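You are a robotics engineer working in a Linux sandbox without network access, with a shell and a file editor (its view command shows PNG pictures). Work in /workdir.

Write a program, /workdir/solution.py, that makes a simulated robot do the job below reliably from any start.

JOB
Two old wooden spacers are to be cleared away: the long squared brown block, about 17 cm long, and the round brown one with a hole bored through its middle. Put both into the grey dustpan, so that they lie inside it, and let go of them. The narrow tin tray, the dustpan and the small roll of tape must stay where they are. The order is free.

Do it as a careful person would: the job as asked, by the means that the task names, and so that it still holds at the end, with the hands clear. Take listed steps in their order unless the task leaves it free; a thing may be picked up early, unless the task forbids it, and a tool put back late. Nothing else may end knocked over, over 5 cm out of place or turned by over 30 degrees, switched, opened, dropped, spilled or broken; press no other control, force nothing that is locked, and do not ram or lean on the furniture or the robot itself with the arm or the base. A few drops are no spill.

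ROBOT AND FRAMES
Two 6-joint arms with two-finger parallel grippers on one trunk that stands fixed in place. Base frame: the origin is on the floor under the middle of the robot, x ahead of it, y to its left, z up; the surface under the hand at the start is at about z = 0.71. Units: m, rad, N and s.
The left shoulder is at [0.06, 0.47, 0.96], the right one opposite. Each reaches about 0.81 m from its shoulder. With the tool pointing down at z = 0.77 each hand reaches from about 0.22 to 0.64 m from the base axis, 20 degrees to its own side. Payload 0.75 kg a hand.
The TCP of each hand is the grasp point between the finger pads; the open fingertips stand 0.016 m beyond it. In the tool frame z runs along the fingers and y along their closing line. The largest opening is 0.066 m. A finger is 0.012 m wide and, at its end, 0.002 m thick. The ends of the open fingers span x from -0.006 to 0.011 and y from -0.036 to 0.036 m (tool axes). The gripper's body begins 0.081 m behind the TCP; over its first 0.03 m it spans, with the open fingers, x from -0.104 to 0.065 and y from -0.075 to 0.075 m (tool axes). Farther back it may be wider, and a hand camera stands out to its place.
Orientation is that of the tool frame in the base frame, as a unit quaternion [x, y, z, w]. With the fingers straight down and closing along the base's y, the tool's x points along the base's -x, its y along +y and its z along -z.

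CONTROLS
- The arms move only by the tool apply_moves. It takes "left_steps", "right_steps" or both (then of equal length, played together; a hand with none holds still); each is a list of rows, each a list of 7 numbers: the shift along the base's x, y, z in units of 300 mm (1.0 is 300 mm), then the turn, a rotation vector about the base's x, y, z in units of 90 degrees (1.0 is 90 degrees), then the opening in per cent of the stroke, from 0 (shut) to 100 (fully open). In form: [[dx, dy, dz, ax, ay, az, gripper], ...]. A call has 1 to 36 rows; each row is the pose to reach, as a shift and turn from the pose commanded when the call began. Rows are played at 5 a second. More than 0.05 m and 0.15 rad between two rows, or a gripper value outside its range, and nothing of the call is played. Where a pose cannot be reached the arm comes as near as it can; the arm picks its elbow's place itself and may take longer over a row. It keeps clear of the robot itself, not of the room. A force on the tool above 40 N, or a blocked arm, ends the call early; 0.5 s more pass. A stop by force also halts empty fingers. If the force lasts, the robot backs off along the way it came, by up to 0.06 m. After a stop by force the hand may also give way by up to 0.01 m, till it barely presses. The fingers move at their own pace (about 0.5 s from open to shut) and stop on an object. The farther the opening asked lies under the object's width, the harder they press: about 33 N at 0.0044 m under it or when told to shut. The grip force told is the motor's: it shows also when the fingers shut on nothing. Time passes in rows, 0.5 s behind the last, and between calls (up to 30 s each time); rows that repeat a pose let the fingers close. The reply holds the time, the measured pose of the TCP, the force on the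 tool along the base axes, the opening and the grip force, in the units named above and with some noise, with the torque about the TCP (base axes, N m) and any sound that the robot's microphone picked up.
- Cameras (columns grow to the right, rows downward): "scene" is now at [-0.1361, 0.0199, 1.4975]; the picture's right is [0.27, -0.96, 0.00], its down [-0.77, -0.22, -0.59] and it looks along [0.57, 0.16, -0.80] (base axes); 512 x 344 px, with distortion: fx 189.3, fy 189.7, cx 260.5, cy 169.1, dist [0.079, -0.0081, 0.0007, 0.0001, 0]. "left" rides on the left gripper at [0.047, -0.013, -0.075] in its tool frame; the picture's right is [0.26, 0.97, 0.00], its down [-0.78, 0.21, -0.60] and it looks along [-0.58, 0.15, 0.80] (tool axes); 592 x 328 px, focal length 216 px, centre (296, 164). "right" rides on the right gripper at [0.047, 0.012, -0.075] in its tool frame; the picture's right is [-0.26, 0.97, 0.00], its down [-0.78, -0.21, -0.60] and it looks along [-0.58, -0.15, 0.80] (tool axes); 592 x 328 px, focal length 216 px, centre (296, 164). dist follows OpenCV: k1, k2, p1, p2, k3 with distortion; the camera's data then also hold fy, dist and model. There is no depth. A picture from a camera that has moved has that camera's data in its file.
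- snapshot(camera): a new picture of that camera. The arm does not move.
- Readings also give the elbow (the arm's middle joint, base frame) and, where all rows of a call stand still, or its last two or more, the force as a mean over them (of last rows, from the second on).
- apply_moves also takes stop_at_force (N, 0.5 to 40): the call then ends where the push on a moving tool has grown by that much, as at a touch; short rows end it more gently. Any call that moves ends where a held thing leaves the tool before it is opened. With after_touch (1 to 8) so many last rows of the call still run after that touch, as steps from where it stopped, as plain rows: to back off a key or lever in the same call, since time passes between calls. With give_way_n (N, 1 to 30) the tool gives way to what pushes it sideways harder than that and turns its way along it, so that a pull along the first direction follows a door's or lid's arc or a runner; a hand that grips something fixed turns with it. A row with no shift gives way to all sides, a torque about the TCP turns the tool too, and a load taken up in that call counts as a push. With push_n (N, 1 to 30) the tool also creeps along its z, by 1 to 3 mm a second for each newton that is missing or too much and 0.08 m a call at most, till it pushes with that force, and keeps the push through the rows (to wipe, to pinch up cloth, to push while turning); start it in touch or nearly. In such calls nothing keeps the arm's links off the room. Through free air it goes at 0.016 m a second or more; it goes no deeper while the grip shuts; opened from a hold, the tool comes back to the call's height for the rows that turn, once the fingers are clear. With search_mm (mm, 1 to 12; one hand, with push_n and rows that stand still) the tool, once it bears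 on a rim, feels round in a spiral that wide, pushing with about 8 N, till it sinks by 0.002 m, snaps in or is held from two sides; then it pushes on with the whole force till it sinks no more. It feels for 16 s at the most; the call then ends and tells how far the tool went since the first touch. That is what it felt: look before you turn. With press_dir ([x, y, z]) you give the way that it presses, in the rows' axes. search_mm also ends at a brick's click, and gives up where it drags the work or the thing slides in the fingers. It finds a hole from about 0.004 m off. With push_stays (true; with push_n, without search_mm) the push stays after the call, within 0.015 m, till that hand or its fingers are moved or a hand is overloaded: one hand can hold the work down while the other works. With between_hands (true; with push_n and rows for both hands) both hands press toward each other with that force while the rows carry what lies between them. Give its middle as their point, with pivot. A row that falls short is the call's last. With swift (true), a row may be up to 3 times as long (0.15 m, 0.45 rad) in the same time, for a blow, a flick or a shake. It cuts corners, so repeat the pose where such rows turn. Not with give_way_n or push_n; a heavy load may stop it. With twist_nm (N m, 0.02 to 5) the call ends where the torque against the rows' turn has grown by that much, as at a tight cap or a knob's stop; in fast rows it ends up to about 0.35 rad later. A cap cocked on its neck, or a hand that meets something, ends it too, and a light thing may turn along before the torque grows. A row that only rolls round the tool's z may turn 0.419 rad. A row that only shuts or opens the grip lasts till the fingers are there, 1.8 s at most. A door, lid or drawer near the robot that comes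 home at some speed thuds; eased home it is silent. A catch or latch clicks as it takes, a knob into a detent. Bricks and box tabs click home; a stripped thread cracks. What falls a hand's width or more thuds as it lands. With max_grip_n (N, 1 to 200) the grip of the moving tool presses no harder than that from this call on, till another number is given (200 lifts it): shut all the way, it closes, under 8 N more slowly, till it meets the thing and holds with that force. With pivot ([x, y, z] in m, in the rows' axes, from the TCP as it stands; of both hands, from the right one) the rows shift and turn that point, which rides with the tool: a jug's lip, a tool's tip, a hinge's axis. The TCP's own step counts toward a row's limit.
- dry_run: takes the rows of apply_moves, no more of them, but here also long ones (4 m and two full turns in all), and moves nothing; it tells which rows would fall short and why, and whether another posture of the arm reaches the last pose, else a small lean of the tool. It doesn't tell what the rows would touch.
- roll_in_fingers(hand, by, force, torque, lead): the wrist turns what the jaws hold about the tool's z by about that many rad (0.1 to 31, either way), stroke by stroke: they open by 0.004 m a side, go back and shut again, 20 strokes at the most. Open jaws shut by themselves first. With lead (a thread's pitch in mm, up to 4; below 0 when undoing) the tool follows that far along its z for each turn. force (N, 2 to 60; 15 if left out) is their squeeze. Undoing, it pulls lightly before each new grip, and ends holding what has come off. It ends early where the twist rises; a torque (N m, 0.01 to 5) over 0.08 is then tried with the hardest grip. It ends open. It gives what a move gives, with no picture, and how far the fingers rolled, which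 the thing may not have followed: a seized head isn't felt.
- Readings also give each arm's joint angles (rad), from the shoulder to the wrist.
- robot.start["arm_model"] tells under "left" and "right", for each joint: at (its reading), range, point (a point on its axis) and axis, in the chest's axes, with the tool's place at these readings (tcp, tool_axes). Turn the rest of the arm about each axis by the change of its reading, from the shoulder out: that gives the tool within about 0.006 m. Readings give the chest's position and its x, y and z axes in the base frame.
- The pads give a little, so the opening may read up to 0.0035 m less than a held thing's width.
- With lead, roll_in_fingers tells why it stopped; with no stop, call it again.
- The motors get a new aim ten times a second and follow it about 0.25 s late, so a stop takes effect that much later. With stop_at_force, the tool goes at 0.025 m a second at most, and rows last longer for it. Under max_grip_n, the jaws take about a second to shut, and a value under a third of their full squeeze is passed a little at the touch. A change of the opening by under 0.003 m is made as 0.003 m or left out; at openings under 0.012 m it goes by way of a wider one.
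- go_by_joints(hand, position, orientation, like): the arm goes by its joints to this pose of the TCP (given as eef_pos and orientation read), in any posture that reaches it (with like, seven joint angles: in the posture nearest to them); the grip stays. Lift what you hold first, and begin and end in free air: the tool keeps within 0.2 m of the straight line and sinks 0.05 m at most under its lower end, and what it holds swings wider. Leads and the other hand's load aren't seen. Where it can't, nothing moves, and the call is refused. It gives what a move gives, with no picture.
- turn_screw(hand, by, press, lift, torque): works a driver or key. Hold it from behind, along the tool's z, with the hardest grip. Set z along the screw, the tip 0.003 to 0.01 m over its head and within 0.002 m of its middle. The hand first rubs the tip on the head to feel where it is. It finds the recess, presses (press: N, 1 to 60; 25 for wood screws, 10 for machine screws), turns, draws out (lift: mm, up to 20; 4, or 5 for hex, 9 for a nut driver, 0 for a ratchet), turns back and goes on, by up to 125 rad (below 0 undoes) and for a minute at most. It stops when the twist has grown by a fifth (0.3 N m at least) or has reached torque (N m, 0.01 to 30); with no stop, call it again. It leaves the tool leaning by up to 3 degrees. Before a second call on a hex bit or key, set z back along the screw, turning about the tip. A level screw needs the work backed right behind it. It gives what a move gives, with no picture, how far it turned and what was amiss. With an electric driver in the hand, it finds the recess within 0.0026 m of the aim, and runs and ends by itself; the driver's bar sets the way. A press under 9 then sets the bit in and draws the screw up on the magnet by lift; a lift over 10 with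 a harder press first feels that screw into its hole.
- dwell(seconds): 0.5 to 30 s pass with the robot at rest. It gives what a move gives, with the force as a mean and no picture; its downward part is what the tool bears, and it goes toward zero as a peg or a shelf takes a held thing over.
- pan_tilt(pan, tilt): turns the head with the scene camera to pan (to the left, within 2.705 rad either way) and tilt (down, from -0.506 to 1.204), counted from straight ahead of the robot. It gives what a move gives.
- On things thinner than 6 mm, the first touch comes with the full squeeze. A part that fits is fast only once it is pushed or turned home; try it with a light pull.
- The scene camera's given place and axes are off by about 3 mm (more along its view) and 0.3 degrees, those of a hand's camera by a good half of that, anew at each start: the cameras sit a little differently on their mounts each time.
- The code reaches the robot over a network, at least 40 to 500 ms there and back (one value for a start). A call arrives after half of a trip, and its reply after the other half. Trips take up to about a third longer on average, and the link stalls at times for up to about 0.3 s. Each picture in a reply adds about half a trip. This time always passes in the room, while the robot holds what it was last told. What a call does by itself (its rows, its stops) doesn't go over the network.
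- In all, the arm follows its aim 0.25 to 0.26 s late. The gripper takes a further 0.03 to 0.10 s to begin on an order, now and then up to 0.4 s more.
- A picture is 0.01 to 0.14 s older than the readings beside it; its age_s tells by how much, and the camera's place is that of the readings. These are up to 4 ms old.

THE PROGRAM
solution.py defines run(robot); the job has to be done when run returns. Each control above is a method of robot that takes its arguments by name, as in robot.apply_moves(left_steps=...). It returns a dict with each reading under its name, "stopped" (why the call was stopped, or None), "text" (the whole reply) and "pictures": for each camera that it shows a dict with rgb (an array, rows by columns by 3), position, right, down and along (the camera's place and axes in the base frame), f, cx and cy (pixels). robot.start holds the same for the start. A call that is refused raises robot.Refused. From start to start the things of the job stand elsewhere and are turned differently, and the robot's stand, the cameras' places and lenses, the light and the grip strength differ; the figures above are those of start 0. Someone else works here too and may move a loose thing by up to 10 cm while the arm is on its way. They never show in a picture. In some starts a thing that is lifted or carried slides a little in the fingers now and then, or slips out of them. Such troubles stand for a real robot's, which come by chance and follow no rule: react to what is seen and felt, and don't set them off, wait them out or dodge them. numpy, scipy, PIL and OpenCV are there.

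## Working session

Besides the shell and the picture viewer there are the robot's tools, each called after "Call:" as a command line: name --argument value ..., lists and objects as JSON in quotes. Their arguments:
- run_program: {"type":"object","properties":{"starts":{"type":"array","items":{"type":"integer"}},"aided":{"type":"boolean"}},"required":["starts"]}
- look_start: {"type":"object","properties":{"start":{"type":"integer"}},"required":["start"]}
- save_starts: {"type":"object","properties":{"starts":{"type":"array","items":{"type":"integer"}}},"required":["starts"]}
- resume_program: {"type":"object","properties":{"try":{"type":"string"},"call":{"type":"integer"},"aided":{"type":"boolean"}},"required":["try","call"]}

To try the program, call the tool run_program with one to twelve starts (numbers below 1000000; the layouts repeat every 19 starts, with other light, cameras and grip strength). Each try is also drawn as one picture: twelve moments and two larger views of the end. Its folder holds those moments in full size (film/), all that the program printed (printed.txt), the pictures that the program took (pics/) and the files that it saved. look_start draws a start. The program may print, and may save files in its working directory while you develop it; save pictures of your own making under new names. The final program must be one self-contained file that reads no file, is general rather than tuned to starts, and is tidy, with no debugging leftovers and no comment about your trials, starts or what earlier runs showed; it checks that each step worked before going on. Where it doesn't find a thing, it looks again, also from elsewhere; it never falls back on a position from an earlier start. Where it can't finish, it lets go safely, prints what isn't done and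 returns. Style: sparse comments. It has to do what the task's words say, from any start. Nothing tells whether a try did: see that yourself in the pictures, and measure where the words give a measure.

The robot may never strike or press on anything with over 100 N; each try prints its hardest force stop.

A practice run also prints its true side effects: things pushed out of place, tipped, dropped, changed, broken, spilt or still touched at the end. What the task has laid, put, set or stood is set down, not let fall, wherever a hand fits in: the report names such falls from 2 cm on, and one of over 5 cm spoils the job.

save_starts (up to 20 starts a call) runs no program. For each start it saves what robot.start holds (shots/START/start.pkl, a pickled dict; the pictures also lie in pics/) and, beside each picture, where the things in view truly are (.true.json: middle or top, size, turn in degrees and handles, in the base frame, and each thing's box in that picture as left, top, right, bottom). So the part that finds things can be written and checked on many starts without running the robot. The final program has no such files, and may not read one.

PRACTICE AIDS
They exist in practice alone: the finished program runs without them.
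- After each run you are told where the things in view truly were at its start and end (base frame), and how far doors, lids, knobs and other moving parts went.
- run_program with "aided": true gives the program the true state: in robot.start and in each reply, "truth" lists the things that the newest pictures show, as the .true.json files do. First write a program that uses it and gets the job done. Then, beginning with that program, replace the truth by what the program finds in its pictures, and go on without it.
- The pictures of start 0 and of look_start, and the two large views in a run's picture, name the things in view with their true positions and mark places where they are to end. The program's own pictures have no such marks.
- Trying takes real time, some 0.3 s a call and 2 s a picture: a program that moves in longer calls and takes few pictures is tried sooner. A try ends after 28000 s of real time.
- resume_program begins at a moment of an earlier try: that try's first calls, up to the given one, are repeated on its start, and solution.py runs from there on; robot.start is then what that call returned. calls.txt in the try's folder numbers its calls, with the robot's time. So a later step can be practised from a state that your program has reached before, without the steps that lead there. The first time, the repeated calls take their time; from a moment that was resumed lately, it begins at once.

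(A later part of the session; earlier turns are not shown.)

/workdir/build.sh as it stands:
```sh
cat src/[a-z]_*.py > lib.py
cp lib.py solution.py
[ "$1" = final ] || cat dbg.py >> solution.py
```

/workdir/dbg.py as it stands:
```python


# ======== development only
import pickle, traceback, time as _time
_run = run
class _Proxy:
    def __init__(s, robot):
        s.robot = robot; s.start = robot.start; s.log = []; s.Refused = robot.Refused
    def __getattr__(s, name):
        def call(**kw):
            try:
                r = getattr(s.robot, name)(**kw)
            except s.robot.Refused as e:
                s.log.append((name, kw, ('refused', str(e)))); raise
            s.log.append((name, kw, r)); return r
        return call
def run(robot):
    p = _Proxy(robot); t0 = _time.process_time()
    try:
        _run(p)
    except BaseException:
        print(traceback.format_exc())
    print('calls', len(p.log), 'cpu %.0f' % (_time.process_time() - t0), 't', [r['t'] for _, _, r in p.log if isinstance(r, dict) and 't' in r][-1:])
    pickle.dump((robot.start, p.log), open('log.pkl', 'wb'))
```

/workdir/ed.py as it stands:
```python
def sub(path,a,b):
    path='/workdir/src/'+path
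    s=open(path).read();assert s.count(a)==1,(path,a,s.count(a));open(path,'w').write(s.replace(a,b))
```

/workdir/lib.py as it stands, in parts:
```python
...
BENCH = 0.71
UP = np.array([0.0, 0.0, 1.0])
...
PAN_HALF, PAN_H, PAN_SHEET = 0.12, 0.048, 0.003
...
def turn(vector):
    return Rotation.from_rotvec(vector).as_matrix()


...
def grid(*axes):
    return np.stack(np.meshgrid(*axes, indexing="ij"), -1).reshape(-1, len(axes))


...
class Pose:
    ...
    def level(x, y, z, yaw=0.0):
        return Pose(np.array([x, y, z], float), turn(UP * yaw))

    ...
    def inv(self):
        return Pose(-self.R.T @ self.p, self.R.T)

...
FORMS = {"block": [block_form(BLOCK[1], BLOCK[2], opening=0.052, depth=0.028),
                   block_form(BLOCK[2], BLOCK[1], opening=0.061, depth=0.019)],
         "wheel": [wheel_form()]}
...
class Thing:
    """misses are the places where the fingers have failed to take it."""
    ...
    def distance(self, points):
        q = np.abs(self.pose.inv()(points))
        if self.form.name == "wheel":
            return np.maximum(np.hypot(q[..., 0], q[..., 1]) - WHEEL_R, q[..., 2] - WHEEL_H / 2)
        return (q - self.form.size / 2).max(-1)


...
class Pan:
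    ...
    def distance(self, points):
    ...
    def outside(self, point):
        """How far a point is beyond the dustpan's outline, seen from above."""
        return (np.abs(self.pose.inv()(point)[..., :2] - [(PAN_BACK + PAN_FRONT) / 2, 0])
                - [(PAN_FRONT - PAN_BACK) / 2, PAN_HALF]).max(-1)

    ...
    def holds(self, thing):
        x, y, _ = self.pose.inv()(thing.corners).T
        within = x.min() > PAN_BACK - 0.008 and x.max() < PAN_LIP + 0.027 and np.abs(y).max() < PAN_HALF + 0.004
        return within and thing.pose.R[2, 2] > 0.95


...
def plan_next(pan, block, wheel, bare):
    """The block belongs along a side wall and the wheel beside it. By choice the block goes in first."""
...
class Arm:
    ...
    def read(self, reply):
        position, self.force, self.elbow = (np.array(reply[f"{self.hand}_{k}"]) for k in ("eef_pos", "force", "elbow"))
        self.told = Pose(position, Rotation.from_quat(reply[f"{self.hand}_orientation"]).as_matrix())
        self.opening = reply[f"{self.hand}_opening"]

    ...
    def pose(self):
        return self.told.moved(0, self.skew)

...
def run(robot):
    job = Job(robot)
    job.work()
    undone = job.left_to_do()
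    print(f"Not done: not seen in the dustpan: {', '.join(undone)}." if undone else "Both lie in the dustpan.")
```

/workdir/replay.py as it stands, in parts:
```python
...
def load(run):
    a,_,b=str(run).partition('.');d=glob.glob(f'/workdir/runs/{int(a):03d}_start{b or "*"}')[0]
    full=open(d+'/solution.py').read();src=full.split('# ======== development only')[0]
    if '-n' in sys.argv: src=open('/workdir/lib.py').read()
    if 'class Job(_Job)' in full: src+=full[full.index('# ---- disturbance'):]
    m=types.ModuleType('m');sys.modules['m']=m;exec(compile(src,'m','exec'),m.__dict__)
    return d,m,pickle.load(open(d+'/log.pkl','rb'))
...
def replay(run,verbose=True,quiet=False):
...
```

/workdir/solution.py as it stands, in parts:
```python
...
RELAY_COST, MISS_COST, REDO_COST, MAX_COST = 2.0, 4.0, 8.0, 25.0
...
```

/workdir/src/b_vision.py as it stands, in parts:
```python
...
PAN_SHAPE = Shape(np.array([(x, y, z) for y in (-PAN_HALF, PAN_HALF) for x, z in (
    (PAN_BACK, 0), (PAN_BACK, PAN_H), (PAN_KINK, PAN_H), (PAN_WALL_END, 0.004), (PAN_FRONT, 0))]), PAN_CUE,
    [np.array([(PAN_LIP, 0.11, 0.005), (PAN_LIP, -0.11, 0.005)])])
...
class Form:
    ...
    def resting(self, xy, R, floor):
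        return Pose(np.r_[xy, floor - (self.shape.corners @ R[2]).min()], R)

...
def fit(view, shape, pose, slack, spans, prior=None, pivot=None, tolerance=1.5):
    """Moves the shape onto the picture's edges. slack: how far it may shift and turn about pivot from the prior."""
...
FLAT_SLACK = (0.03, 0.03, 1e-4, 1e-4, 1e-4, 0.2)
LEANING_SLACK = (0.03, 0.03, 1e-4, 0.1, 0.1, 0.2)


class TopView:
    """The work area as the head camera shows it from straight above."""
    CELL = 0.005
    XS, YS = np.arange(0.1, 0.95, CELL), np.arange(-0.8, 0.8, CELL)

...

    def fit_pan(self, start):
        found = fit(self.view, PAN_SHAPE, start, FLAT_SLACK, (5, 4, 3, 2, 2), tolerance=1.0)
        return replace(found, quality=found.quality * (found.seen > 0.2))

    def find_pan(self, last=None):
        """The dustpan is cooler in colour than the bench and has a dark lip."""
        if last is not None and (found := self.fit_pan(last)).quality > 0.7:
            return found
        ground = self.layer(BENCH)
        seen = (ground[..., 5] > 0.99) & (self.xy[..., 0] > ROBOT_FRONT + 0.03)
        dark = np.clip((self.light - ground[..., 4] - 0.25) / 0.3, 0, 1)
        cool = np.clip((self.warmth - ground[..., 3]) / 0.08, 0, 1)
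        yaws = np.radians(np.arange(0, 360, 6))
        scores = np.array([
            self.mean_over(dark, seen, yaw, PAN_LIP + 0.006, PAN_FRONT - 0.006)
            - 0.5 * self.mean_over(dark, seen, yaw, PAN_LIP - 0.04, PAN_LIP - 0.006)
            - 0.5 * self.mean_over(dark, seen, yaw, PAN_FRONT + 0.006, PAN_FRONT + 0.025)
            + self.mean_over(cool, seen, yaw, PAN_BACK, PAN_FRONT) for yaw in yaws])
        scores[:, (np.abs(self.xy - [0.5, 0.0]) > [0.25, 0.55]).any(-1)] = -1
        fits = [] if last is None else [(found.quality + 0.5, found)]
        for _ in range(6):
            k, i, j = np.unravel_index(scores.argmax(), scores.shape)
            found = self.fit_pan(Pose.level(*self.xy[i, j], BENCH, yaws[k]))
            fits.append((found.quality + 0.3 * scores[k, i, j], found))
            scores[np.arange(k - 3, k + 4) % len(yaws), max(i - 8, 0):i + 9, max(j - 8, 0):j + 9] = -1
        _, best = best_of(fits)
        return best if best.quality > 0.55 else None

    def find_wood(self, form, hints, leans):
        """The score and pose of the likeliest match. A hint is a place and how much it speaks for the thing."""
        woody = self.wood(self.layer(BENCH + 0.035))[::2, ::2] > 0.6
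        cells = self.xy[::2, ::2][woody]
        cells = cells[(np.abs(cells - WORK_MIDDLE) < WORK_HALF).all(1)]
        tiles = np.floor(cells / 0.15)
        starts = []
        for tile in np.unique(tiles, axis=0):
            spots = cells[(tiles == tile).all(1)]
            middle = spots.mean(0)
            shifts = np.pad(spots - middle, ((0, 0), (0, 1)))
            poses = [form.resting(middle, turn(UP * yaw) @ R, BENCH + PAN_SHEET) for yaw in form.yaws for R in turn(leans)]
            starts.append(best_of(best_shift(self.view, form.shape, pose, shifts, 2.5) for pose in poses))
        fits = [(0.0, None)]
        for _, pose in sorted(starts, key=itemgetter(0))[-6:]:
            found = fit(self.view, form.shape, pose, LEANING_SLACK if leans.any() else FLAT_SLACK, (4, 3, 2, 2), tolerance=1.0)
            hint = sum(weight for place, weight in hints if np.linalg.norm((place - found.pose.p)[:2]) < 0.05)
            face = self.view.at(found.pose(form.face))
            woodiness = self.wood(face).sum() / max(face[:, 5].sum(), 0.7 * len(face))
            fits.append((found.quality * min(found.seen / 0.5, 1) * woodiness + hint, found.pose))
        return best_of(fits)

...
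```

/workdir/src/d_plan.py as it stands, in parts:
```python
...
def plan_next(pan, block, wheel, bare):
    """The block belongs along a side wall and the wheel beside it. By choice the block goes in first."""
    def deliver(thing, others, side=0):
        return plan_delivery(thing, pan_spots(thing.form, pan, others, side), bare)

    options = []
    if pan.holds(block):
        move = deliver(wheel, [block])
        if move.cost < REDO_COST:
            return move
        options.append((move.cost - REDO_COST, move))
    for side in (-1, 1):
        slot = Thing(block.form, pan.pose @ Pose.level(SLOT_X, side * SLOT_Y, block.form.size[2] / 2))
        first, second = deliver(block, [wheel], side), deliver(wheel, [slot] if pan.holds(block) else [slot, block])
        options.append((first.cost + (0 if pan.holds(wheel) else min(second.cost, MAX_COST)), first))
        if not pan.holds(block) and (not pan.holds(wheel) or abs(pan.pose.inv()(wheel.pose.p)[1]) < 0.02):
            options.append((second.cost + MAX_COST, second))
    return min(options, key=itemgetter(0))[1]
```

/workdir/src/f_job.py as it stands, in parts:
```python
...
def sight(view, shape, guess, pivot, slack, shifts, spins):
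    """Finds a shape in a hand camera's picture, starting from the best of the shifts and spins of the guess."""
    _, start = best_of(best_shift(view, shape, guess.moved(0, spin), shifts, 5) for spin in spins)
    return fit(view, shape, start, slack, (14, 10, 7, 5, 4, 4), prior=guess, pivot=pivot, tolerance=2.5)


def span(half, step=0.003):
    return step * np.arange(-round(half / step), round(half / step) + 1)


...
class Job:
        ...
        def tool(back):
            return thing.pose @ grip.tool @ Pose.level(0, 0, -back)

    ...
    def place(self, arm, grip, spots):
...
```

```bash
cd /workdir && sh build.sh && awk 'length>120{print FILENAME":"FNR": "length": "$0}' src/*.py; python - <<'EOF'
import re,ast
s=open('/workdir/lib.py').read();t=ast.parse(s)
names=set()
for n in ast.walk(t):
    if isinstance(n,(ast.FunctionDef,ast.ClassDef)): names.add(n.name)
    elif isinstance(n,ast.Name) and isinstance(n.ctx,ast.Store): names.add(n.id)
    elif isinstance(n,ast.Attribute) and isinstance(n.ctx,ast.Store): names.add(n.attr)
    elif isinstance(n,ast.alias): names.add(n.asname or n.name)
    elif isinstance(n,ast.arg): names.add(n.arg)
print([n for n in names if len(re.findall(r'\b%s\b'%n,s))<2])
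for f in ast.walk(t):
    if isinstance(f,ast.FunctionDef):
        st={n.id for n in ast.walk(f) if isinstance(n,ast.Name) and isinstance(n.ctx,ast.Store)}|{a.arg for a in f.args.args}
        ld={n.id for n in ast.walk(f) if isinstance(n,ast.Name) and isinstance(n.ctx,ast.Load)}
        if st-ld-{'_','self'}: print(f.name,st-ld-{'_','self'})
EOF
sed -n 48,215p src/f_job.py
```

```text
src/b_vision.py:241: 121:         sums = cv2.filter2D(np.dstack([values * seen, seen]).astype(np.float32), -1, strip.reshape(89, 89) / strip.sum())
src/b_vision.py:283: 123:             poses = [form.resting(middle, turn(UP * yaw) @ R, BENCH + PAN_SHEET) for yaw in form.yaws for R in turn(leans)]
src/b_vision.py:287: 127:             found = fit(self.view, form.shape, pose, LEANING_SLACK if leans.any() else FLAT_SLACK, (4, 3, 2, 2), tolerance=1.0)
src/e_move.py:134: 121:         """Goes in to the goal, with narrower jaws if they wedge, and shuts them. False if they do not hold the thing."""
src/f_job.py:174: 121:                       (0.006, 0.004, 0.008, 0.12, 0.12, 1e-4) if round_one else (0.008, 0.0015, 0.008, 0.02, 0.12, 0.02),
src/f_job.py:175: 125:                       grid(span(0.012), [0], span(0.015) + 0.012), grid(span(0.12 * round_one, 0.12), span(0.24, 0.08), [0]))
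['run', '__call__', '__matmul__']
    forms: list
    may_lean: bool = False
    hints: list = field(default_factory=list)
    misses: list = field(default_factory=list)
    eye: np.ndarray = None

    def find(self, top):
        options = []
        for form in self.forms:
            for leans in (LEVEL, STEEP_LEANS[form.name])[:1 + self.may_lean]:
                score, pose = top.find_wood(form, self.hints, leans)
                score -= 0.2 * leans.any()
                options.append((score + 0.1 * (form is self.forms[0]), score, Thing(form, pose, self.misses)))
        _, score, thing = best_of(options)
        self.eye = top.view.eye
        return thing if score > 0.45 else None

    def guesses(self, thing):
        """The ways of lying, leaning or resting on a rim that look alike from the eye, each with its doubt."""
        name, seen = thing.form.name, thing.pose
        attitudes = [(0.0, seen.R)] + [(1.5, turn(UP * seen.yaw) @ R) for R in turn(np.r_[LEVEL, LEANS[name]])]
        ray = (self.eye - seen.p) / (self.eye - seen.p)[2]
        for form, (doubt, R), raised in itertools.product(FORMS[name], attitudes, range(1 + self.may_lean)):
            height = form.resting(seen.p[:2], R, thing.corners[:, 2].min() + raised * TRAY[2]).p[2]
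            yield doubt + (form is not thing.form) + raised, form, Pose(seen.p + ray * (height - seen.p[2]), R)


class Job:
    def __init__(self, robot):
        self.robot = robot
        self.arms = {hand: Arm(robot, hand) for hand in HANDS}
        self.notes = {name: Notes(forms[:1]) for name, forms in FORMS.items()}
        self.pan, self.things, self.bare = None, {}, None

    def head_view(self):
        return View(self.robot.snapshot(camera="scene")["pictures"]["scene"])

    def top_views(self):
        for pan, tilt in HEAD_POSES:
            self.robot.pan_tilt(pan=pan, tilt=tilt)
            yield TopView(self.head_view())
        for arm in self.arms.values():
            arm.park(LOOKOUT)
            self.robot.pan_tilt(pan=0.5 * np.sign(arm.shoulder[1]), tilt=0.9)
            views = self.head_view(), arm.look(0.5)
            arm.park()
            yield from map(TopView, views)

    def find_things(self, top):
        """Looks for what is still missing, and blanks out what is found."""
        if self.pan:
            self.pan.hide_near_walls(top.view)
        for name in FORMS.keys() - self.things.keys():
            if thing := self.notes[name].find(top):
                self.things[name] = thing
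        top.view.unhide()
        for thing in self.things.values():
            top.view.hide(thing.corners, 1)

    def survey(self):
        for arm in self.arms.values():
            arm.park()
        self.things, pan = {}, None
        for top in self.top_views():
            self.find_things(top)
            if pan is None and (pan := top.find_pan(self.pan and self.pan.pose)):
                self.pan, self.bare = Pan(pan.pose), top.bare(0.07)
            if pan and len(self.things) == len(FORMS):
                return
        for name in FORMS.keys() - self.things.keys():
            self.notes[name] = Notes(FORMS[name], may_lean=True)
        raise Trouble("not everything is in sight")

    def locate(self, arm, thing, closely):
        """The thing as the hand's camera shows it. From afar, the other ways it could lie are tried too."""
        name, view, fits = thing.form.name, arm.look(), []
        notes, oblong, search = self.notes[name], name == "block", 0.015 if closely else 0.03
        shifts = grid(span(search * (1 + oblong)), span(search), [0]) @ turn(UP * thing.pose.yaw).T
        slack = (0.02, 0.02, 0.008, 0.06, 0.06, 0.1 if oblong else 1e-4)
        for doubt, form, guess in [(0, thing.form, thing.pose)] if closely else notes.guesses(thing):
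            spins = span((0.24 if doubt > 1 else 0.08) * oblong, 0.08)[:, None] * UP
            found = sight(view, form.shape, guess, arm.pose.p, slack, shifts, spins)
            found.quality *= evenness(view, form, found.pose)
            doubt += (((found.pose.p - guess.p) / (0.03, 0.03, 0.015)) ** 2).sum()
            fits.append((found.quality - 0.1 * doubt, form, found))
        _, form, found = best_of(fits)
        if found.quality < 0.55 or found.seen < 0.25:
            notes.hints.append((thing.pose.p, -0.2))
            raise Trouble(f"the {name} is not where it was seen")
        notes.forms, notes.hints = [form], [(found.pose.p, 0.2)]
        if form is not thing.form:
            raise Trouble(f"the {name} lies on its other side")
        change = arm.level_by(found.pose)
        view.move(change)
        return Thing(form, change @ found.pose), view

    def grasp(self, arm, thing, grip):
        """Shuts the fingers on the thing and gives the grip that came of it."""
        def tool(back):
            return thing.pose @ grip.tool @ Pose.level(0, 0, -back)

        form, notes, planned = thing.form, self.notes[thing.form.name], tool(0).p
        arm.jaws = form.opening
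        arm.travel(tool(0.13))
        arm.nudge(tool(0.09))
        thing, view = self.locate(arm, thing, closely=False)
        offset = off_centre(view, thing, tool(0).p) if form.name == "block" else 0.0
        arm.nudge(tool(0.06))
        arm.nudge(tool(0.038))
        thing, _ = self.locate(arm, thing, closely=True)
        notes.forms, notes.may_lean = FORMS[form.name], True
        if not arm.take(form, make_room(arm, thing, tool(0), offset) if offset else tool(0)):
            notes.forms = [other for other in notes.forms if other.fits(arm.opening)] or notes.forms
            notes.misses.append(planned)
            raise Trouble(f"the fingers did not get round the {form.name}")
        notes.hints = []
        held = thing.pose.inv() @ arm.pose
        held.p[1] = grip.tool.p[1]
        return replace(grip, tool=held)

    def check_grip(self, arm, grip):
        """The grip as it now is: the load may have slid or turned in the fingers."""
        view = arm.look()
        view.move(arm.pose.inv())
        round_one = arm.load.name == "wheel"
        found = sight(view, arm.load.shape, grip.tool.inv(), np.zeros(3),
                      (0.006, 0.004, 0.008, 0.12, 0.12, 1e-4) if round_one else (0.008, 0.0015, 0.008, 0.02, 0.12, 0.02),
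                      grid(span(0.012), [0], span(0.015) + 0.012), grid(span(0.12 * round_one, 0.12), span(0.24, 0.08), [0]))
        return replace(grip, tool=found.pose.inv()) if found.quality > 0.55 else grip

    def check_aim(self, arm, grip):
        """The grip as the head camera sees it, which also is to see the dustpan where it was."""
        view, load = self.head_view(), Thing(arm.load, arm.pose @ grip.tool.inv())
        for name, thing in self.things.items():
            if name != load.form.name:
                view.hide(thing.corners, 1)
        _, start = best_shift(view, load.form.shape, load.pose, grid(span(0.021), span(0.021), [0]), 1.5)
        slack = (0.012, 0.012, 0.002, 0.03, 0.03, 0.04 if load.form.name == "block" else 1e-4)
        found = fit(view, load.form.shape, start, slack, (3, 2, 2, 2), prior=load.pose, tolerance=1.0)
        arm.hide_in(view)
        view.hide(load.corners, 2)
        pan = TopView(view).find_pan(self.pan.pose)
        if pan and np.abs(pan.pose(PAN_SHAPE.corners) - self.pan.pose(PAN_SHAPE.corners)).max() > 0.02:
            raise Trouble("the dustpan is not where it was seen")
        return replace(grip, tool=found.pose.inv() @ arm.pose) if found.quality > 0.35 else grip

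    def hover(self, arm, grip, spots):
        """Brings the load over the best of the spots. Gives the grip and that spot."""
        for there in (False, True, True):
            grip = self.check_grip(arm, grip)
            _, goal = spots.best(arm.hand, grip, arm.pose if there else None)
            if goal is None:
                raise Trouble(f"no place for the {arm.load.name} is within reach")
            above = (goal @ grip.tool).moved(spots.slide + UP * CARRY)
            shift, spin = arm.pose.to(above)
            if there and np.linalg.norm(shift[:2]) < 0.035 and np.linalg.norm(spin) < 0.3:
                break
            arm.lift(grip)
            arm.travel(above, grip.tool.inv()(arm.load.shape.corners))
        return grip, goal

    def place(self, arm, grip, spots):
        for _ in range(3):
            arm.lift(grip)
            grip, goal = self.hover(arm, grip, spots)
            arm.nudge((goal @ grip.tool).moved(spots.slide + UP * 0.068))
            tool = goal @ (self.check_aim(arm, grip) if spots.in_pan else grip).tool
            arm.settle(tool.moved(spots.slide), UP)
```

```bash
cd /workdir && cat > t19.py <<'EOF'
import sys,glob,io,contextlib,numpy as np,replay,lib
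from multiprocessing import Pool
def one(run):
    d,m,(start,log)=replay.load(run);out=[]
    class R:
        class Refused(Exception): pass
        def __init__(s): s.start=start;s.i=0
        def __getattr__(s,name):
            def call(**kw):
                if s.i>=len(log): raise replay.End('beyond')
                n,k,r=log[s.i];s.i+=1
                if n!=name: raise replay.End()
                if isinstance(r,tuple): raise R.Refused(r[1])
                return r
            return call
    r=R();fp=m.TopView.find_pan
    def fp2(s,last=None):
        if sys._getframe(1).f_code.co_name=='check_aim':
            L=lib.Pose(last.p,last.R);f=lib.fit(s.view,lib.PAN_SHAPE,L,lib.FLAT_SLACK,(5,4,3,2,2),tolerance=1.0)
            out.append((run,r.i,f.quality,f.seen,np.abs(f.pose(lib.PAN_SHAPE.corners)-L(lib.PAN_SHAPE.corners)).max()))
        return fp(s,last)
    m.TopView.find_pan=fp2
    with contextlib.redirect_stdout(io.StringIO()):
        try: m.run(r)
        except replay.End: pass
    return out
runs=['%s.%s'%(a,d.split('start')[1]) for a in sys.argv[1:] for d in sorted(glob.glob('runs/%03d_*'%int(a)))]
with Pool(2) as p: O=sum(p.map(one,runs),[])
A=np.array([o[2:] for o in O]);np.set_printoptions(precision=3,suppress=True);print(len(A));print(np.percentile(A,[0,1,5,25,50,75,95,99,100],axis=0).T)
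for o in O:
    if o[2]<.7 or o[3]<.25 or o[4]>.012: print(o[0],o[1],np.round(o[2:],3))
EOF
export OMP_NUM_THREADS=1 OPENBLAS_NUM_THREADS=1; python t19.py 14 15 21 23
```

```text
95
[[0.429 0.637 0.73  0.899 0.93  0.969 1.    1.    1.   ]
 [0.206 0.262 0.35  0.414 0.498 0.664 0.753 0.804 0.844]
 [0.    0.    0.    0.001 0.001 0.002 0.005 0.024 0.059]]
15.107 140 [0.685 0.64  0.003]
21.121 69 [0.961 0.206 0.002]
23.12 116 [0.651 0.64  0.001]
23.13 177 [0.976 0.35  0.017]
23.13 212 [0.654 0.574 0.059]
23.13 251 [0.429 0.414 0.021]
```

```bash
cd /workdir && cat > e1.py <<'EOF'
from ed import sub
sub('b_vision.py','''    def fit_pan(self, start):
        found = fit(self.view, PAN_SHAPE, start, FLAT_SLACK, (5, 4, 3, 2, 2), tolerance=1.0)
        return replace(found, quality=found.quality * (found.seen > 0.2))

''','')
sub('b_vision.py','''LEANING_SLACK = (0.03, 0.03, 1e-4, 0.1, 0.1, 0.2)
''','''LEANING_SLACK = (0.03, 0.03, 1e-4, 0.1, 0.1, 0.2)


def fit_pan(view, start):
    found = fit(view, PAN_SHAPE, start, FLAT_SLACK, (5, 4, 3, 2, 2), tolerance=1.0)
    return replace(found, quality=found.quality * (found.seen > 0.2))
''')
sub('b_vision.py','(found := self.fit_pan(last))','(found := fit_pan(self.view, last))')
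sub('b_vision.py','found = self.fit_pan(Pose','found = fit_pan(self.view, Pose')
sub('b_vision.py','''        sums = cv2.filter2D(np.dstack([values * seen, seen]).astype(np.float32), -1, strip.reshape(89, 89) / strip.sum())
''','''        kernel = strip.reshape(len(a), len(a)) / strip.sum()
        sums = cv2.filter2D(np.dstack([values * seen, seen]).astype(np.float32), -1, kernel)
''')
sub('b_vision.py','''            poses = [form.resting(middle, turn(UP * yaw) @ R, BENCH + PAN_SHEET) for yaw in form.yaws for R in turn(leans)]
''','''            poses = [form.resting(middle, R, BENCH + PAN_SHEET) for R in attitudes]
''')
sub('b_vision.py','''        tiles = np.floor(cells / 0.15)
        starts = []
''','''        attitudes = [turn(UP * yaw) @ turn(lean) for yaw in form.yaws for lean in leans]
        tiles, starts = np.floor(cells / 0.15), []
''')
sub('b_vision.py','''        fits = [(0.0, None)]
''','''        slack, fits = LEANING_SLACK if leans.any() else FLAT_SLACK, [(0.0, None)]
''')
sub('b_vision.py','LEANING_SLACK if leans.any() else FLAT_SLACK, (4, 3, 2, 2)','slack, (4, 3, 2, 2)')
sub('e_move.py','Goes in to the goal, with narrower jaws if they wedge, and shuts them. False if they do not hold the thing.','Goes in to the goal, with narrower jaws if they wedge, and shuts them. False if they miss the thing.')
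sub('f_job.py','''        round_one = arm.load.name == "wheel"
        found = sight(view, arm.load.shape, grip.tool.inv(), np.zeros(3),
                      (0.006, 0.004, 0.008, 0.12, 0.12, 1e-4) if round_one else (0.008, 0.0015, 0.008, 0.02, 0.12, 0.02),
                      grid(span(0.012), [0], span(0.015) + 0.012), grid(span(0.12 * round_one, 0.12), span(0.24, 0.08), [0]))
''','''        wheel = arm.load.name == "wheel"
        slack = (0.006, 0.004, 0.008, 0.12, 0.12, 1e-4) if wheel else (0.008, 0.0015, 0.008, 0.02, 0.12, 0.02)
        shifts = grid(span(0.012), [0], span(0.015) + 0.012)
        spins = grid(span(0.12 * wheel, 0.12), span(0.24, 0.08), [0])
        found = sight(view, arm.load.shape, grip.tool.inv(), np.zeros(3), slack, shifts, spins)
''')
sub('f_job.py','''        pan = TopView(view).find_pan(self.pan.pose)
        if pan and np.abs(pan.pose(PAN_SHAPE.corners) - self.pan.pose(PAN_SHAPE.corners)).max() > 0.02:
''','''        pan = fit_pan(view, self.pan.pose)
        drift = np.abs(pan.pose(PAN_SHAPE.corners) - self.pan.pose(PAN_SHAPE.corners)).max()
        if pan.seen > 0.3 and (pan.quality < 0.45 or drift > 0.02):
''')
sub('f_job.py','''"""The grip as the head camera sees it, which also is to see the dustpan where it was."""''','''"""The grip as the head camera sees it. The dustpan must still be in its place."""''')
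EOF
python e1.py && sh build.sh && awk 'length>120{print FILENAME":"FNR}' src/*.py; export OMP_NUM_THREADS=1 OPENBLAS_NUM_THREADS=1; python t10.py -n 21
```

```text
21.112 DIFF 70 snapshot/apply_moves /87 cpu 6 | the wheel has slipped out; 
21.113 same 69/69 cpu 5 | 
21.114 DIFF 71 rows [16.  4. 33.  1.  0.  0.] /120 cpu 7 | 
21.115 same 68/68 cpu 6 | 
21.116 same 67/67 cpu 5 | 
21.117 DIFF 50 snapshot/apply_moves /66 cpu 5 | 
21.118 DIFF 13 rows [ 0.  1. 12.  0.  0.  0.] /80 cpu 4 | 
21.119 DIFF 51 snapshot/apply_moves /68 cpu 4 | 
21.120 DIFF 62 rows [ 2.  3. 12.  0.  0.  0.] /85 cpu 5 | the wheel is not where it was seen; 
21.121 DIFF 7 snapshot/apply_moves /82 cpu 3 | 
21.122 same 88/88 cpu 7 | 
21.123 DIFF 26 snapshot/apply_moves /200 cpu 7 | the block has slipped out; 
```

Call:
run_program --starts '[124,125,126,127,128,129,130,131,132,133,134,135]' --aided true

```text
start 124: the program ran to its end; ended at 140 s after 69 calls; force stops 0; side effects: none; picture: runs/024_start124/film.png
truly, at the start (base frame, m): wood offcut middle [0.366, -0.32, 0.739], turned -90.0 degrees; dustpan middle [0.451, -0.049, 0.742], turned 95.0 degrees; bored wood wheel middle [0.369, 0.392, 0.74], turned 124.0 degrees; tin spares tray middle [0.366, -0.32, 0.73], turned 0.0 degrees; insulating tape roll middle [0.566, -0.4, 0.718], turned -90.0 degrees
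truly, at the end (base frame, m): wood offcut middle [0.38, -0.005, 0.74], turned -177.0 degrees; dustpan middle [0.451, -0.049, 0.742], turned 95.0 degrees; bored wood wheel middle [0.48, 0.007, 0.744], turned -132.0 degrees; tin spares tray middle [0.366, -0.32, 0.73], turned 0.0 degrees
Both lie in the dustpan.
calls 69 cpu 6 t [139.2]

start 125: the program ran to its end; ended at 214 s after 105 calls; force stops 0; side effects: none; picture: runs/024_start125/film.png
truly, at the start (base frame, m): wood offcut middle [0.45, -0.474, 0.739], turned -90.0 degrees; dustpan middle [0.558, -0.214, 0.742], turned 78.0 degrees; bored wood wheel middle [0.411, 0.161, 0.74], turned -69.0 degrees; tin spares tray middle [0.45, -0.474, 0.73], turned 0.0 degrees
truly, at the end (base frame, m): wood offcut middle [0.501, -0.149, 0.74], turned 165.0 degrees; dustpan middle [0.558, -0.215, 0.742], turned 78.0 degrees; bored wood wheel middle [0.603, -0.172, 0.744], turned -146.0 degrees; tin spares tray middle [0.45, -0.474, 0.73], turned 0.0 degrees
Both lie in the dustpan.
calls 105 cpu 9 t [213.4]

start 126: the program ran to its end; ended at 140 s after 68 calls; force stops 0; side effects: none; picture: runs/024_start126/film.png
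truly, at the start (base frame, m): wood offcut middle [0.383, -0.37, 0.739], turned -90.0 degrees; dustpan middle [0.391, -0.069, 0.742], turned 167.0 degrees; bored wood wheel middle [0.439, 0.242, 0.74], turned -120.0 degrees; tin spares tray middle [0.383, -0.37, 0.73], turned 0.0 degrees
truly, at the end (base frame, m): wood offcut middle [0.33, -0.128, 0.74], turned -102.0 degrees; dustpan middle [0.391, -0.069, 0.742], turned 167.0 degrees; bored wood wheel middle [0.354, -0.024, 0.744], turned 115.0 degrees; tin spares tray middle [0.383, -0.37, 0.73], turned 0.0 degrees
Both lie in the dustpan.
calls 68 cpu 6 t [139.2]

start 127: the program ran to its end; ended at 176 s after 100 calls; force stops 0; side effects: none; picture: runs/024_start127/film.png
truly, at the start (base frame, m): wood offcut middle [0.45, -0.473, 0.739], turned -90.0 degrees; dustpan middle [0.598, -0.182, 0.742], turned -130.0 degrees; bored wood wheel middle [0.452, 0.21, 0.74], turned 20.0 degrees; tin spares tray middle [0.45, -0.473, 0.73], turned 0.0 degrees
truly, at the end (base frame, m): wood offcut middle [0.508, -0.166, 0.74], turned -38.0 degrees; dustpan middle [0.598, -0.182, 0.742], turned -130.0 degrees; bored wood wheel middle [0.585, -0.236, 0.744], turned -37.0 degrees; tin spares tray middle [0.45, -0.473, 0.73], turned 0.0 degrees
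Both lie in the dustpan.
calls 100 cpu 10 t [175.7]

start 128: the program ran to its end; ended at 164 s after 81 calls; force stops 0; side effects: none; picture: runs/024_start128/film.png
truly, at the start (base frame, m): wood offcut middle [0.5, -0.262, 0.739], turned -90.0 degrees; dustpan middle [0.529, 0.001, 0.742], turned -94.0 degrees; bored wood wheel middle [0.513, 0.283, 0.74], turned -171.0 degrees; tin spares tray middle [0.5, -0.262, 0.73], turned 0.0 degrees
truly, at the end (base frame, m): wood offcut middle [0.592, -0.047, 0.74], turned -13.0 degrees; dustpan middle [0.53, 0.004, 0.742], turned -94.0 degrees; bored wood wheel middle [0.497, -0.033, 0.744], turned 83.0 degrees
the wheel is not where it was seen
Both lie in the dustpan.
calls 81 cpu 8 t [163.2]

start 129: the program ran to its end; ended at 221 s after 103 calls; force stops 0; side effects: none; picture: runs/024_start129/film.png
truly, at the start (base frame, m): wood offcut middle [0.45, -0.41, 0.739], turned -90.0 degrees; dustpan middle [0.581, -0.098, 0.742], turned 84.0 degrees; bored wood wheel middle [0.291, 0.21, 0.74], turned -112.0 degrees; tin spares tray middle [0.45, -0.41, 0.73], turned 0.0 degrees; insulating tape roll middle [0.65, -0.49, 0.718], turned -90.0 degrees
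truly, at the end (base frame, m): wood offcut middle [0.512, -0.042, 0.74], turned 170.0 degrees; dustpan middle [0.579, -0.1, 0.742], turned 85.0 degrees; bored wood wheel middle [0.607, -0.073, 0.744], turned -108.0 degrees; tin spares tray middle [0.45, -0.41, 0.73], turned 0.0 degrees
Both lie in the dustpan.
calls 103 cpu 15 t [220.2]

start 130: the program ran to its end; ended at 177 s after 99 calls; force stops 0; side effects: none; picture: runs/024_start130/film.png
truly, at the start (base frame, m): wood offcut middle [0.5, -0.296, 0.739], turned -90.0 degrees; dustpan middle [0.476, 0.013, 0.742], turned 58.0 degrees; bored wood wheel middle [0.417, 0.355, 0.74], turned 72.0 degrees; tin spares tray middle [0.5, -0.296, 0.73], turned 0.0 degrees
truly, at the end (base frame, m): wood offcut middle [0.567, 0.019, 0.74], turned -33.0 degrees; dustpan middle [0.476, 0.013, 0.742], turned 58.0 degrees; bored wood wheel middle [0.476, 0.073, 0.744], turned 169.0 degrees
the wheel is not where it was seen
the wheel has slipped out
Both lie in the dustpan.
calls 99 cpu 9 t [177.1]

start 131: the program ran to its end; ended at 127 s after 71 calls; force stops 0; side effects: none; picture: runs/024_start131/film.png
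truly, at the start (base frame, m): wood offcut middle [0.388, -0.32, 0.739], turned -90.0 degrees; dustpan middle [0.484, -0.037, 0.742], turned 129.0 degrees; bored wood wheel middle [0.438, 0.28, 0.74], turned 122.0 degrees; tin spares tray middle [0.388, -0.32, 0.73], turned 0.0 degrees
truly, at the end (base frame, m): wood offcut middle [0.396, -0.043, 0.74], turned 39.0 degrees; dustpan middle [0.484, -0.037, 0.742], turned 129.0 degrees; bored wood wheel middle [0.474, 0.022, 0.744], turned -156.0 degrees; tin spares tray middle [0.388, -0.32, 0.73], turned 0.0 degrees
Both lie in the dustpan.
calls 71 cpu 6 t [126.5]

start 132: the program ran to its end; ended at 134 s after 71 calls; force stops 0; side effects: none; picture: runs/024_start132/film.png
truly, at the start (base frame, m): wood offcut middle [0.5, -0.368, 0.739], turned -90.0 degrees; dustpan middle [0.435, -0.064, 0.742], turned -16.0 degrees; bored wood wheel middle [0.352, 0.265, 0.74], turned -5.0 degrees; tin spares tray middle [0.5, -0.368, 0.73], turned 0.0 degrees
truly, at the end (base frame, m): wood offcut middle [0.461, -0.137, 0.74], turned -103.0 degrees; dustpan middle [0.433, -0.063, 0.742], turned -16.0 degrees; bored wood wheel middle [0.473, -0.041, 0.744], turned 73.0 degrees; tin spares tray middle [0.5, -0.368, 0.73], turned 0.0 degrees
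Both lie in the dustpan.
calls 71 cpu 6 t [134.1]

start 133: the program ran to its end; ended at 202 s after 99 calls; force stops 0; side effects: none; picture: runs/024_start133/film.png
truly, at the start (base frame, m): wood offcut middle [0.45, -0.302, 0.739], turned -90.0 degrees; dustpan middle [0.585, -0.063, 0.742], turned -170.0 degrees; bored wood wheel middle [0.295, 0.241, 0.74], turned 74.0 degrees; tin spares tray middle [0.45, -0.302, 0.73], turned 0.0 degrees
truly, at the end (base frame, m): wood offcut middle [0.56, -0.143, 0.74], turned 101.0 degrees; dustpan middle [0.589, -0.061, 0.742], turned -169.0 degrees; bored wood wheel middle [0.533, -0.047, 0.744], turned 159.0 degrees; tin spares tray middle [0.45, -0.302, 0.73], turned 0.0 degrees
Both lie in the dustpan.
calls 99 cpu 10 t [201.6]

start 134: the program ran to its end; ended at 153 s after 82 calls; force stops 0; side effects: none; picture: runs/024_start134/film.png
truly, at the start (base frame, m): wood offcut middle [0.45, -0.418, 0.739], turned -90.0 degrees; dustpan middle [0.515, -0.127, 0.742], turned -174.0 degrees; bored wood wheel middle [0.331, 0.104, 0.74], turned 78.0 degrees; tin spares tray middle [0.45, -0.418, 0.73], turned 0.0 degrees
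truly, at the end (base frame, m): wood offcut middle [0.474, -0.204, 0.74], turned -82.0 degrees; dustpan middle [0.515, -0.127, 0.742], turned -174.0 degrees; bored wood wheel middle [0.46, -0.101, 0.744], turned 78.0 degrees; tin spares tray middle [0.45, -0.418, 0.73], turned 0.0 degrees
the wheel is not where it was seen
Both lie in the dustpan.
calls 82 cpu 8 t [152.8]

start 135: the program ran to its end; ended at 131 s after 71 calls; force stops 0; side effects: none; picture: runs/024_start135/film.png
truly, at the start (base frame, m): wood offcut middle [0.45, -0.362, 0.739], turned -90.0 degrees; dustpan middle [0.519, -0.059, 0.742], turned 151.0 degrees; bored wood wheel middle [0.304, 0.239, 0.74], turned -157.0 degrees; tin spares tray middle [0.45, -0.362, 0.73], turned 0.0 degrees; insulating tape roll middle [0.65, -0.442, 0.718], turned -90.0 degrees
truly, at the end (base frame, m): wood offcut middle [0.448, -0.096, 0.74], turned 62.0 degrees; dustpan middle [0.519, -0.059, 0.742], turned 151.0 degrees; bored wood wheel middle [0.483, 0.003, 0.744], turned 60.0 degrees; tin spares tray middle [0.45, -0.362, 0.73], turned 0.0 degrees
Both lie in the dustpan.
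calls 71 cpu 7 t [131.1]
```

```bash
cd /workdir && cat > t20.py <<'EOF'
import numpy as np,pickle
from lib import *
from multiprocessing import Pool
def one(seed):
    g=np.random.default_rng(seed)
    while True:
        pan=Pan(Pose.level(g.uniform(.37,.61),g.uniform(-.22,.09),BENCH,g.uniform(-np.pi,np.pi)))
        b=Thing(FORMS['block'][0],Pose.level(g.uniform(.36,.51),g.uniform(-.48,-.26),.739,g.normal(0,.02)))
        w=Thing(FORMS['wheel'][0],Pose.level(g.uniform(.28,.59),g.uniform(.1,.4),.74))
        tray=b.pose(grid(span(.135,.015),span(.042,.014),[-.02]));c=pan.pose(PAN_SHAPE.corners)
        if pan.outside(w.pose.p)>.11 and pan.distance(w.pose.p)>.1 and pan.outside(tray).min()>.03 and pan.distance(tray).min()>.03 and c[:,0].min()>.2 and c[:,0].max()<.72: break
    xy=grid(np.arange(.27,.7,.01),np.arange(-.5,.5,.01));P=np.c_[xy,np.full(len(xy),BENCH+.01)]
    out=[]
    for k in range(7):
        if pan.holds(b) and pan.holds(w): break
        ok=(pan.outside(P)>.07)&(pan.distance(P)>.07)&(w.distance(P)>.07)&(b.distance(P)>.07)&(np.linalg.norm(xy[:,None]-tray[None,:,:2],axis=2).min(1)>.07)
        m=plan_next(pan,b,w,xy[ok])
        if m.hand is None: out.append(('none',np.inf));break
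        out.append((m.thing.form.name[0]+m.hand[0]+('' if m.spots.in_pan else '*'),round(m.cost,1)))
        t=Thing(m.thing.form,Pose.level(*m.goal.p[:2],BENCH+.003+m.thing.form.size[2]/2,m.goal.yaw))
        if t.form.name=='block': b=t
        else: w=t
    return seed,pan.holds(b) and pan.holds(w),np.round(pan.pose.p[:2],2).tolist(),round(np.degrees(pan.pose.yaw)),out
with Pool(2) as p: R=p.map(one,range(200))
print(sum(r[1] for r in R),len(R),np.percentile([r[4][0][1] for r in R],[50,90,95,99]).round(1),np.bincount([len(r[4]) for r in R]))
for r in R:
    if not r[1] or r[4][0][1]>22: print(r)
EOF
export OMP_NUM_THREADS=1 OPENBLAS_NUM_THREADS=1; timeout 570 python t20.py
```

```text
200 200 [3.4 6.3 7.3 8.9] [  0   0 104  96]
```

```bash
cd /workdir && sh build.sh final && python - <<'EOF'
from solution import *
pan=Pan(Pose.level(.5,0,BENCH,.3));W=FORMS['wheel'][0];B=FORMS['block'][0]
def show(b,w,bare):
    m=plan_next(pan,b,w,bare);print(m.hand,m.thing and m.thing.form.name,round(m.cost,1),m.spots and m.spots.in_pan)
bare=grid(np.arange(.3,.4,.01),np.arange(.2,.3,.01))
out_b=Thing(B,Pose.level(.45,-.35,.739));out_w=Thing(W,Pose.level(.4,.35,.74))
show(out_b,Thing(W,pan.pose@Pose.level(.04,0,.033)),bare)
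show(out_b,Thing(W,pan.pose@Pose.level(.04,0,.033)),bare[:0])
show(Thing(B,pan.pose@Pose.level(.04,0,.03,1.57)),out_w,bare)
show(Thing(B,pan.pose@Pose.level(.045,0,.03,0)),out_w,bare[:0])
show(Thing(B,Pose.level(.95,0,.739)),out_w,bare)
show(Thing(B,pan.pose@Pose.level(.045,.074,.03)),Thing(W,Pose.level(.95,0,.74)),bare)
EOF
wc solution.py; grep -n "#" solution.py; grep -n "open(\|pickle\|truth\|print(" solution.py; cp solution.py final_v4.py; rm -rf src_v4; cp -r src src_v4
```

```text
left wheel 5.7 True
left wheel 5.7 True
left block 11.1 True
right block 15.9 True
left wheel 3.0 True
left block 11.0 True
 1138  6399 52965 solution.py
19:# The dustpan's frame: origin on the bench, x from the handle toward the lip.
28:# The shoulder (N m, N m per rad): it starts to sink or rise at these moments, and reads more at a touch.
111:# ---------------------------------------------------------------- seeing
121:# A cue weighs the steps in warmth and in lightness that are met on leaving a thing.
171:# Rotation vectors by which a thing may lean after a fall.
413:# ---------------------------------------------------------------- the arms' geometry
482:# ---------------------------------------------------------------- planning
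696:# ---------------------------------------------------------------- moving
751:                # Near full stretch the elbow's friction reads as a large force: lean rather than stretch.
884:# ---------------------------------------------------------------- the job
743:                print(refusal)
900:        print(trouble)
1130:                return print("nothing more is within reach")
1138:    print(f"Not done: not seen in the dustpan: {', '.join(undone)}." if undone else "Both lie in the dustpan.")
```

```bash
cd /workdir && cat > e1.py <<'EOF'
from ed import sub
sub('d_plan.py','''        options.append((first.cost + (0 if pan.holds(wheel) else min(second.cost, MAX_COST)), first))
''','''        rest = second.cost if pan.holds(block) else min(second.cost, MAX_COST)
        options.append((first.cost + (0 if pan.holds(wheel) else rest), first))
''')
EOF
python e1.py && sh build.sh final && python - <<'EOF'
from solution import *
pan=Pan(Pose.level(.5,0,BENCH,.3));W=FORMS['wheel'][0];B=FORMS['block'][0]
bare=grid(np.arange(.3,.4,.01),np.arange(.2,.3,.01))
print(plan_next(pan,Thing(B,pan.pose@Pose.level(.045,.074,.03)),Thing(W,Pose.level(.95,0,.74)),bare).hand)
print(plan_next(pan,Thing(B,pan.pose@Pose.level(.04,0,.03,1.57)),Thing(W,Pose.level(.4,.35,.74)),bare).thing.form.name)
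EOF
cp solution.py final_v4.py; rm -rf src_v4; cp -r src src_v4; md5sum solution.py; tail -45 solution.py
```

```text
None
block
07901b6ac11321ce88a9b21517201124  solution.py
        for _ in range(3):
            arm.lift(grip)
            grip, goal = self.hover(arm, grip, spots)
            arm.nudge((goal @ grip.tool).moved(spots.slide + UP * 0.068))
            tool = goal @ (self.check_aim(arm, grip) if spots.in_pan else grip).tool
            arm.settle(tool.moved(spots.slide), UP)
            if all(arm.advance(tool.moved(shift), -UP) < 0.006 for shift in (spots.slide + UP * 0.036, UP * 0.02)):
                arm.settle(tool, UP)
                arm.lower()
                if arm.pose.p[2] < tool.p[2] + 0.015:
                    self.notes[arm.load.name], arm.load = Notes([arm.load], hints=[(goal.p, 0.2)]), None
                    return
        raise Trouble(f"the {arm.load.name} met something on its way down")

    def carry_out(self, move):
        arm, source = self.arms[move.hand], move.thing.pose
        try:
            grip = self.grasp(arm, move.thing, move.grip)
            if not attempt(self.place, arm, grip, move.spots) and arm.load:
                self.place(arm, grip, Spots(arm.load, Pose.level(*source.p[:2], BENCH, source.yaw), np.zeros((1, 3)),
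                                            move.spots.obstacles, False))
        finally:
            if arm.load:
                attempt(arm.lower)
            arm.let_go(move.thing.form.opening)

    def left_to_do(self):
        return [name for name in FORMS if not (self.pan and name in self.things and self.pan.holds(self.things[name]))]

    def work(self):
        for moves_left in range(MAX_MOVES, -1, -1):
            seen = any(attempt(self.survey) for _ in range(3))
            if not (seen and self.left_to_do() and moves_left):
                return
            move = plan_next(self.pan, self.things["block"], self.things["wheel"], self.bare)
            if move.hand is None:
                return print("nothing more is within reach")
            attempt(self.carry_out, move)


def run(robot):
    job = Job(robot)
    job.work()
    undone = job.left_to_do()
    print(f"Not done: not seen in the dustpan: {', '.join(undone)}." if undone else "Both lie in the dustpan.")
```

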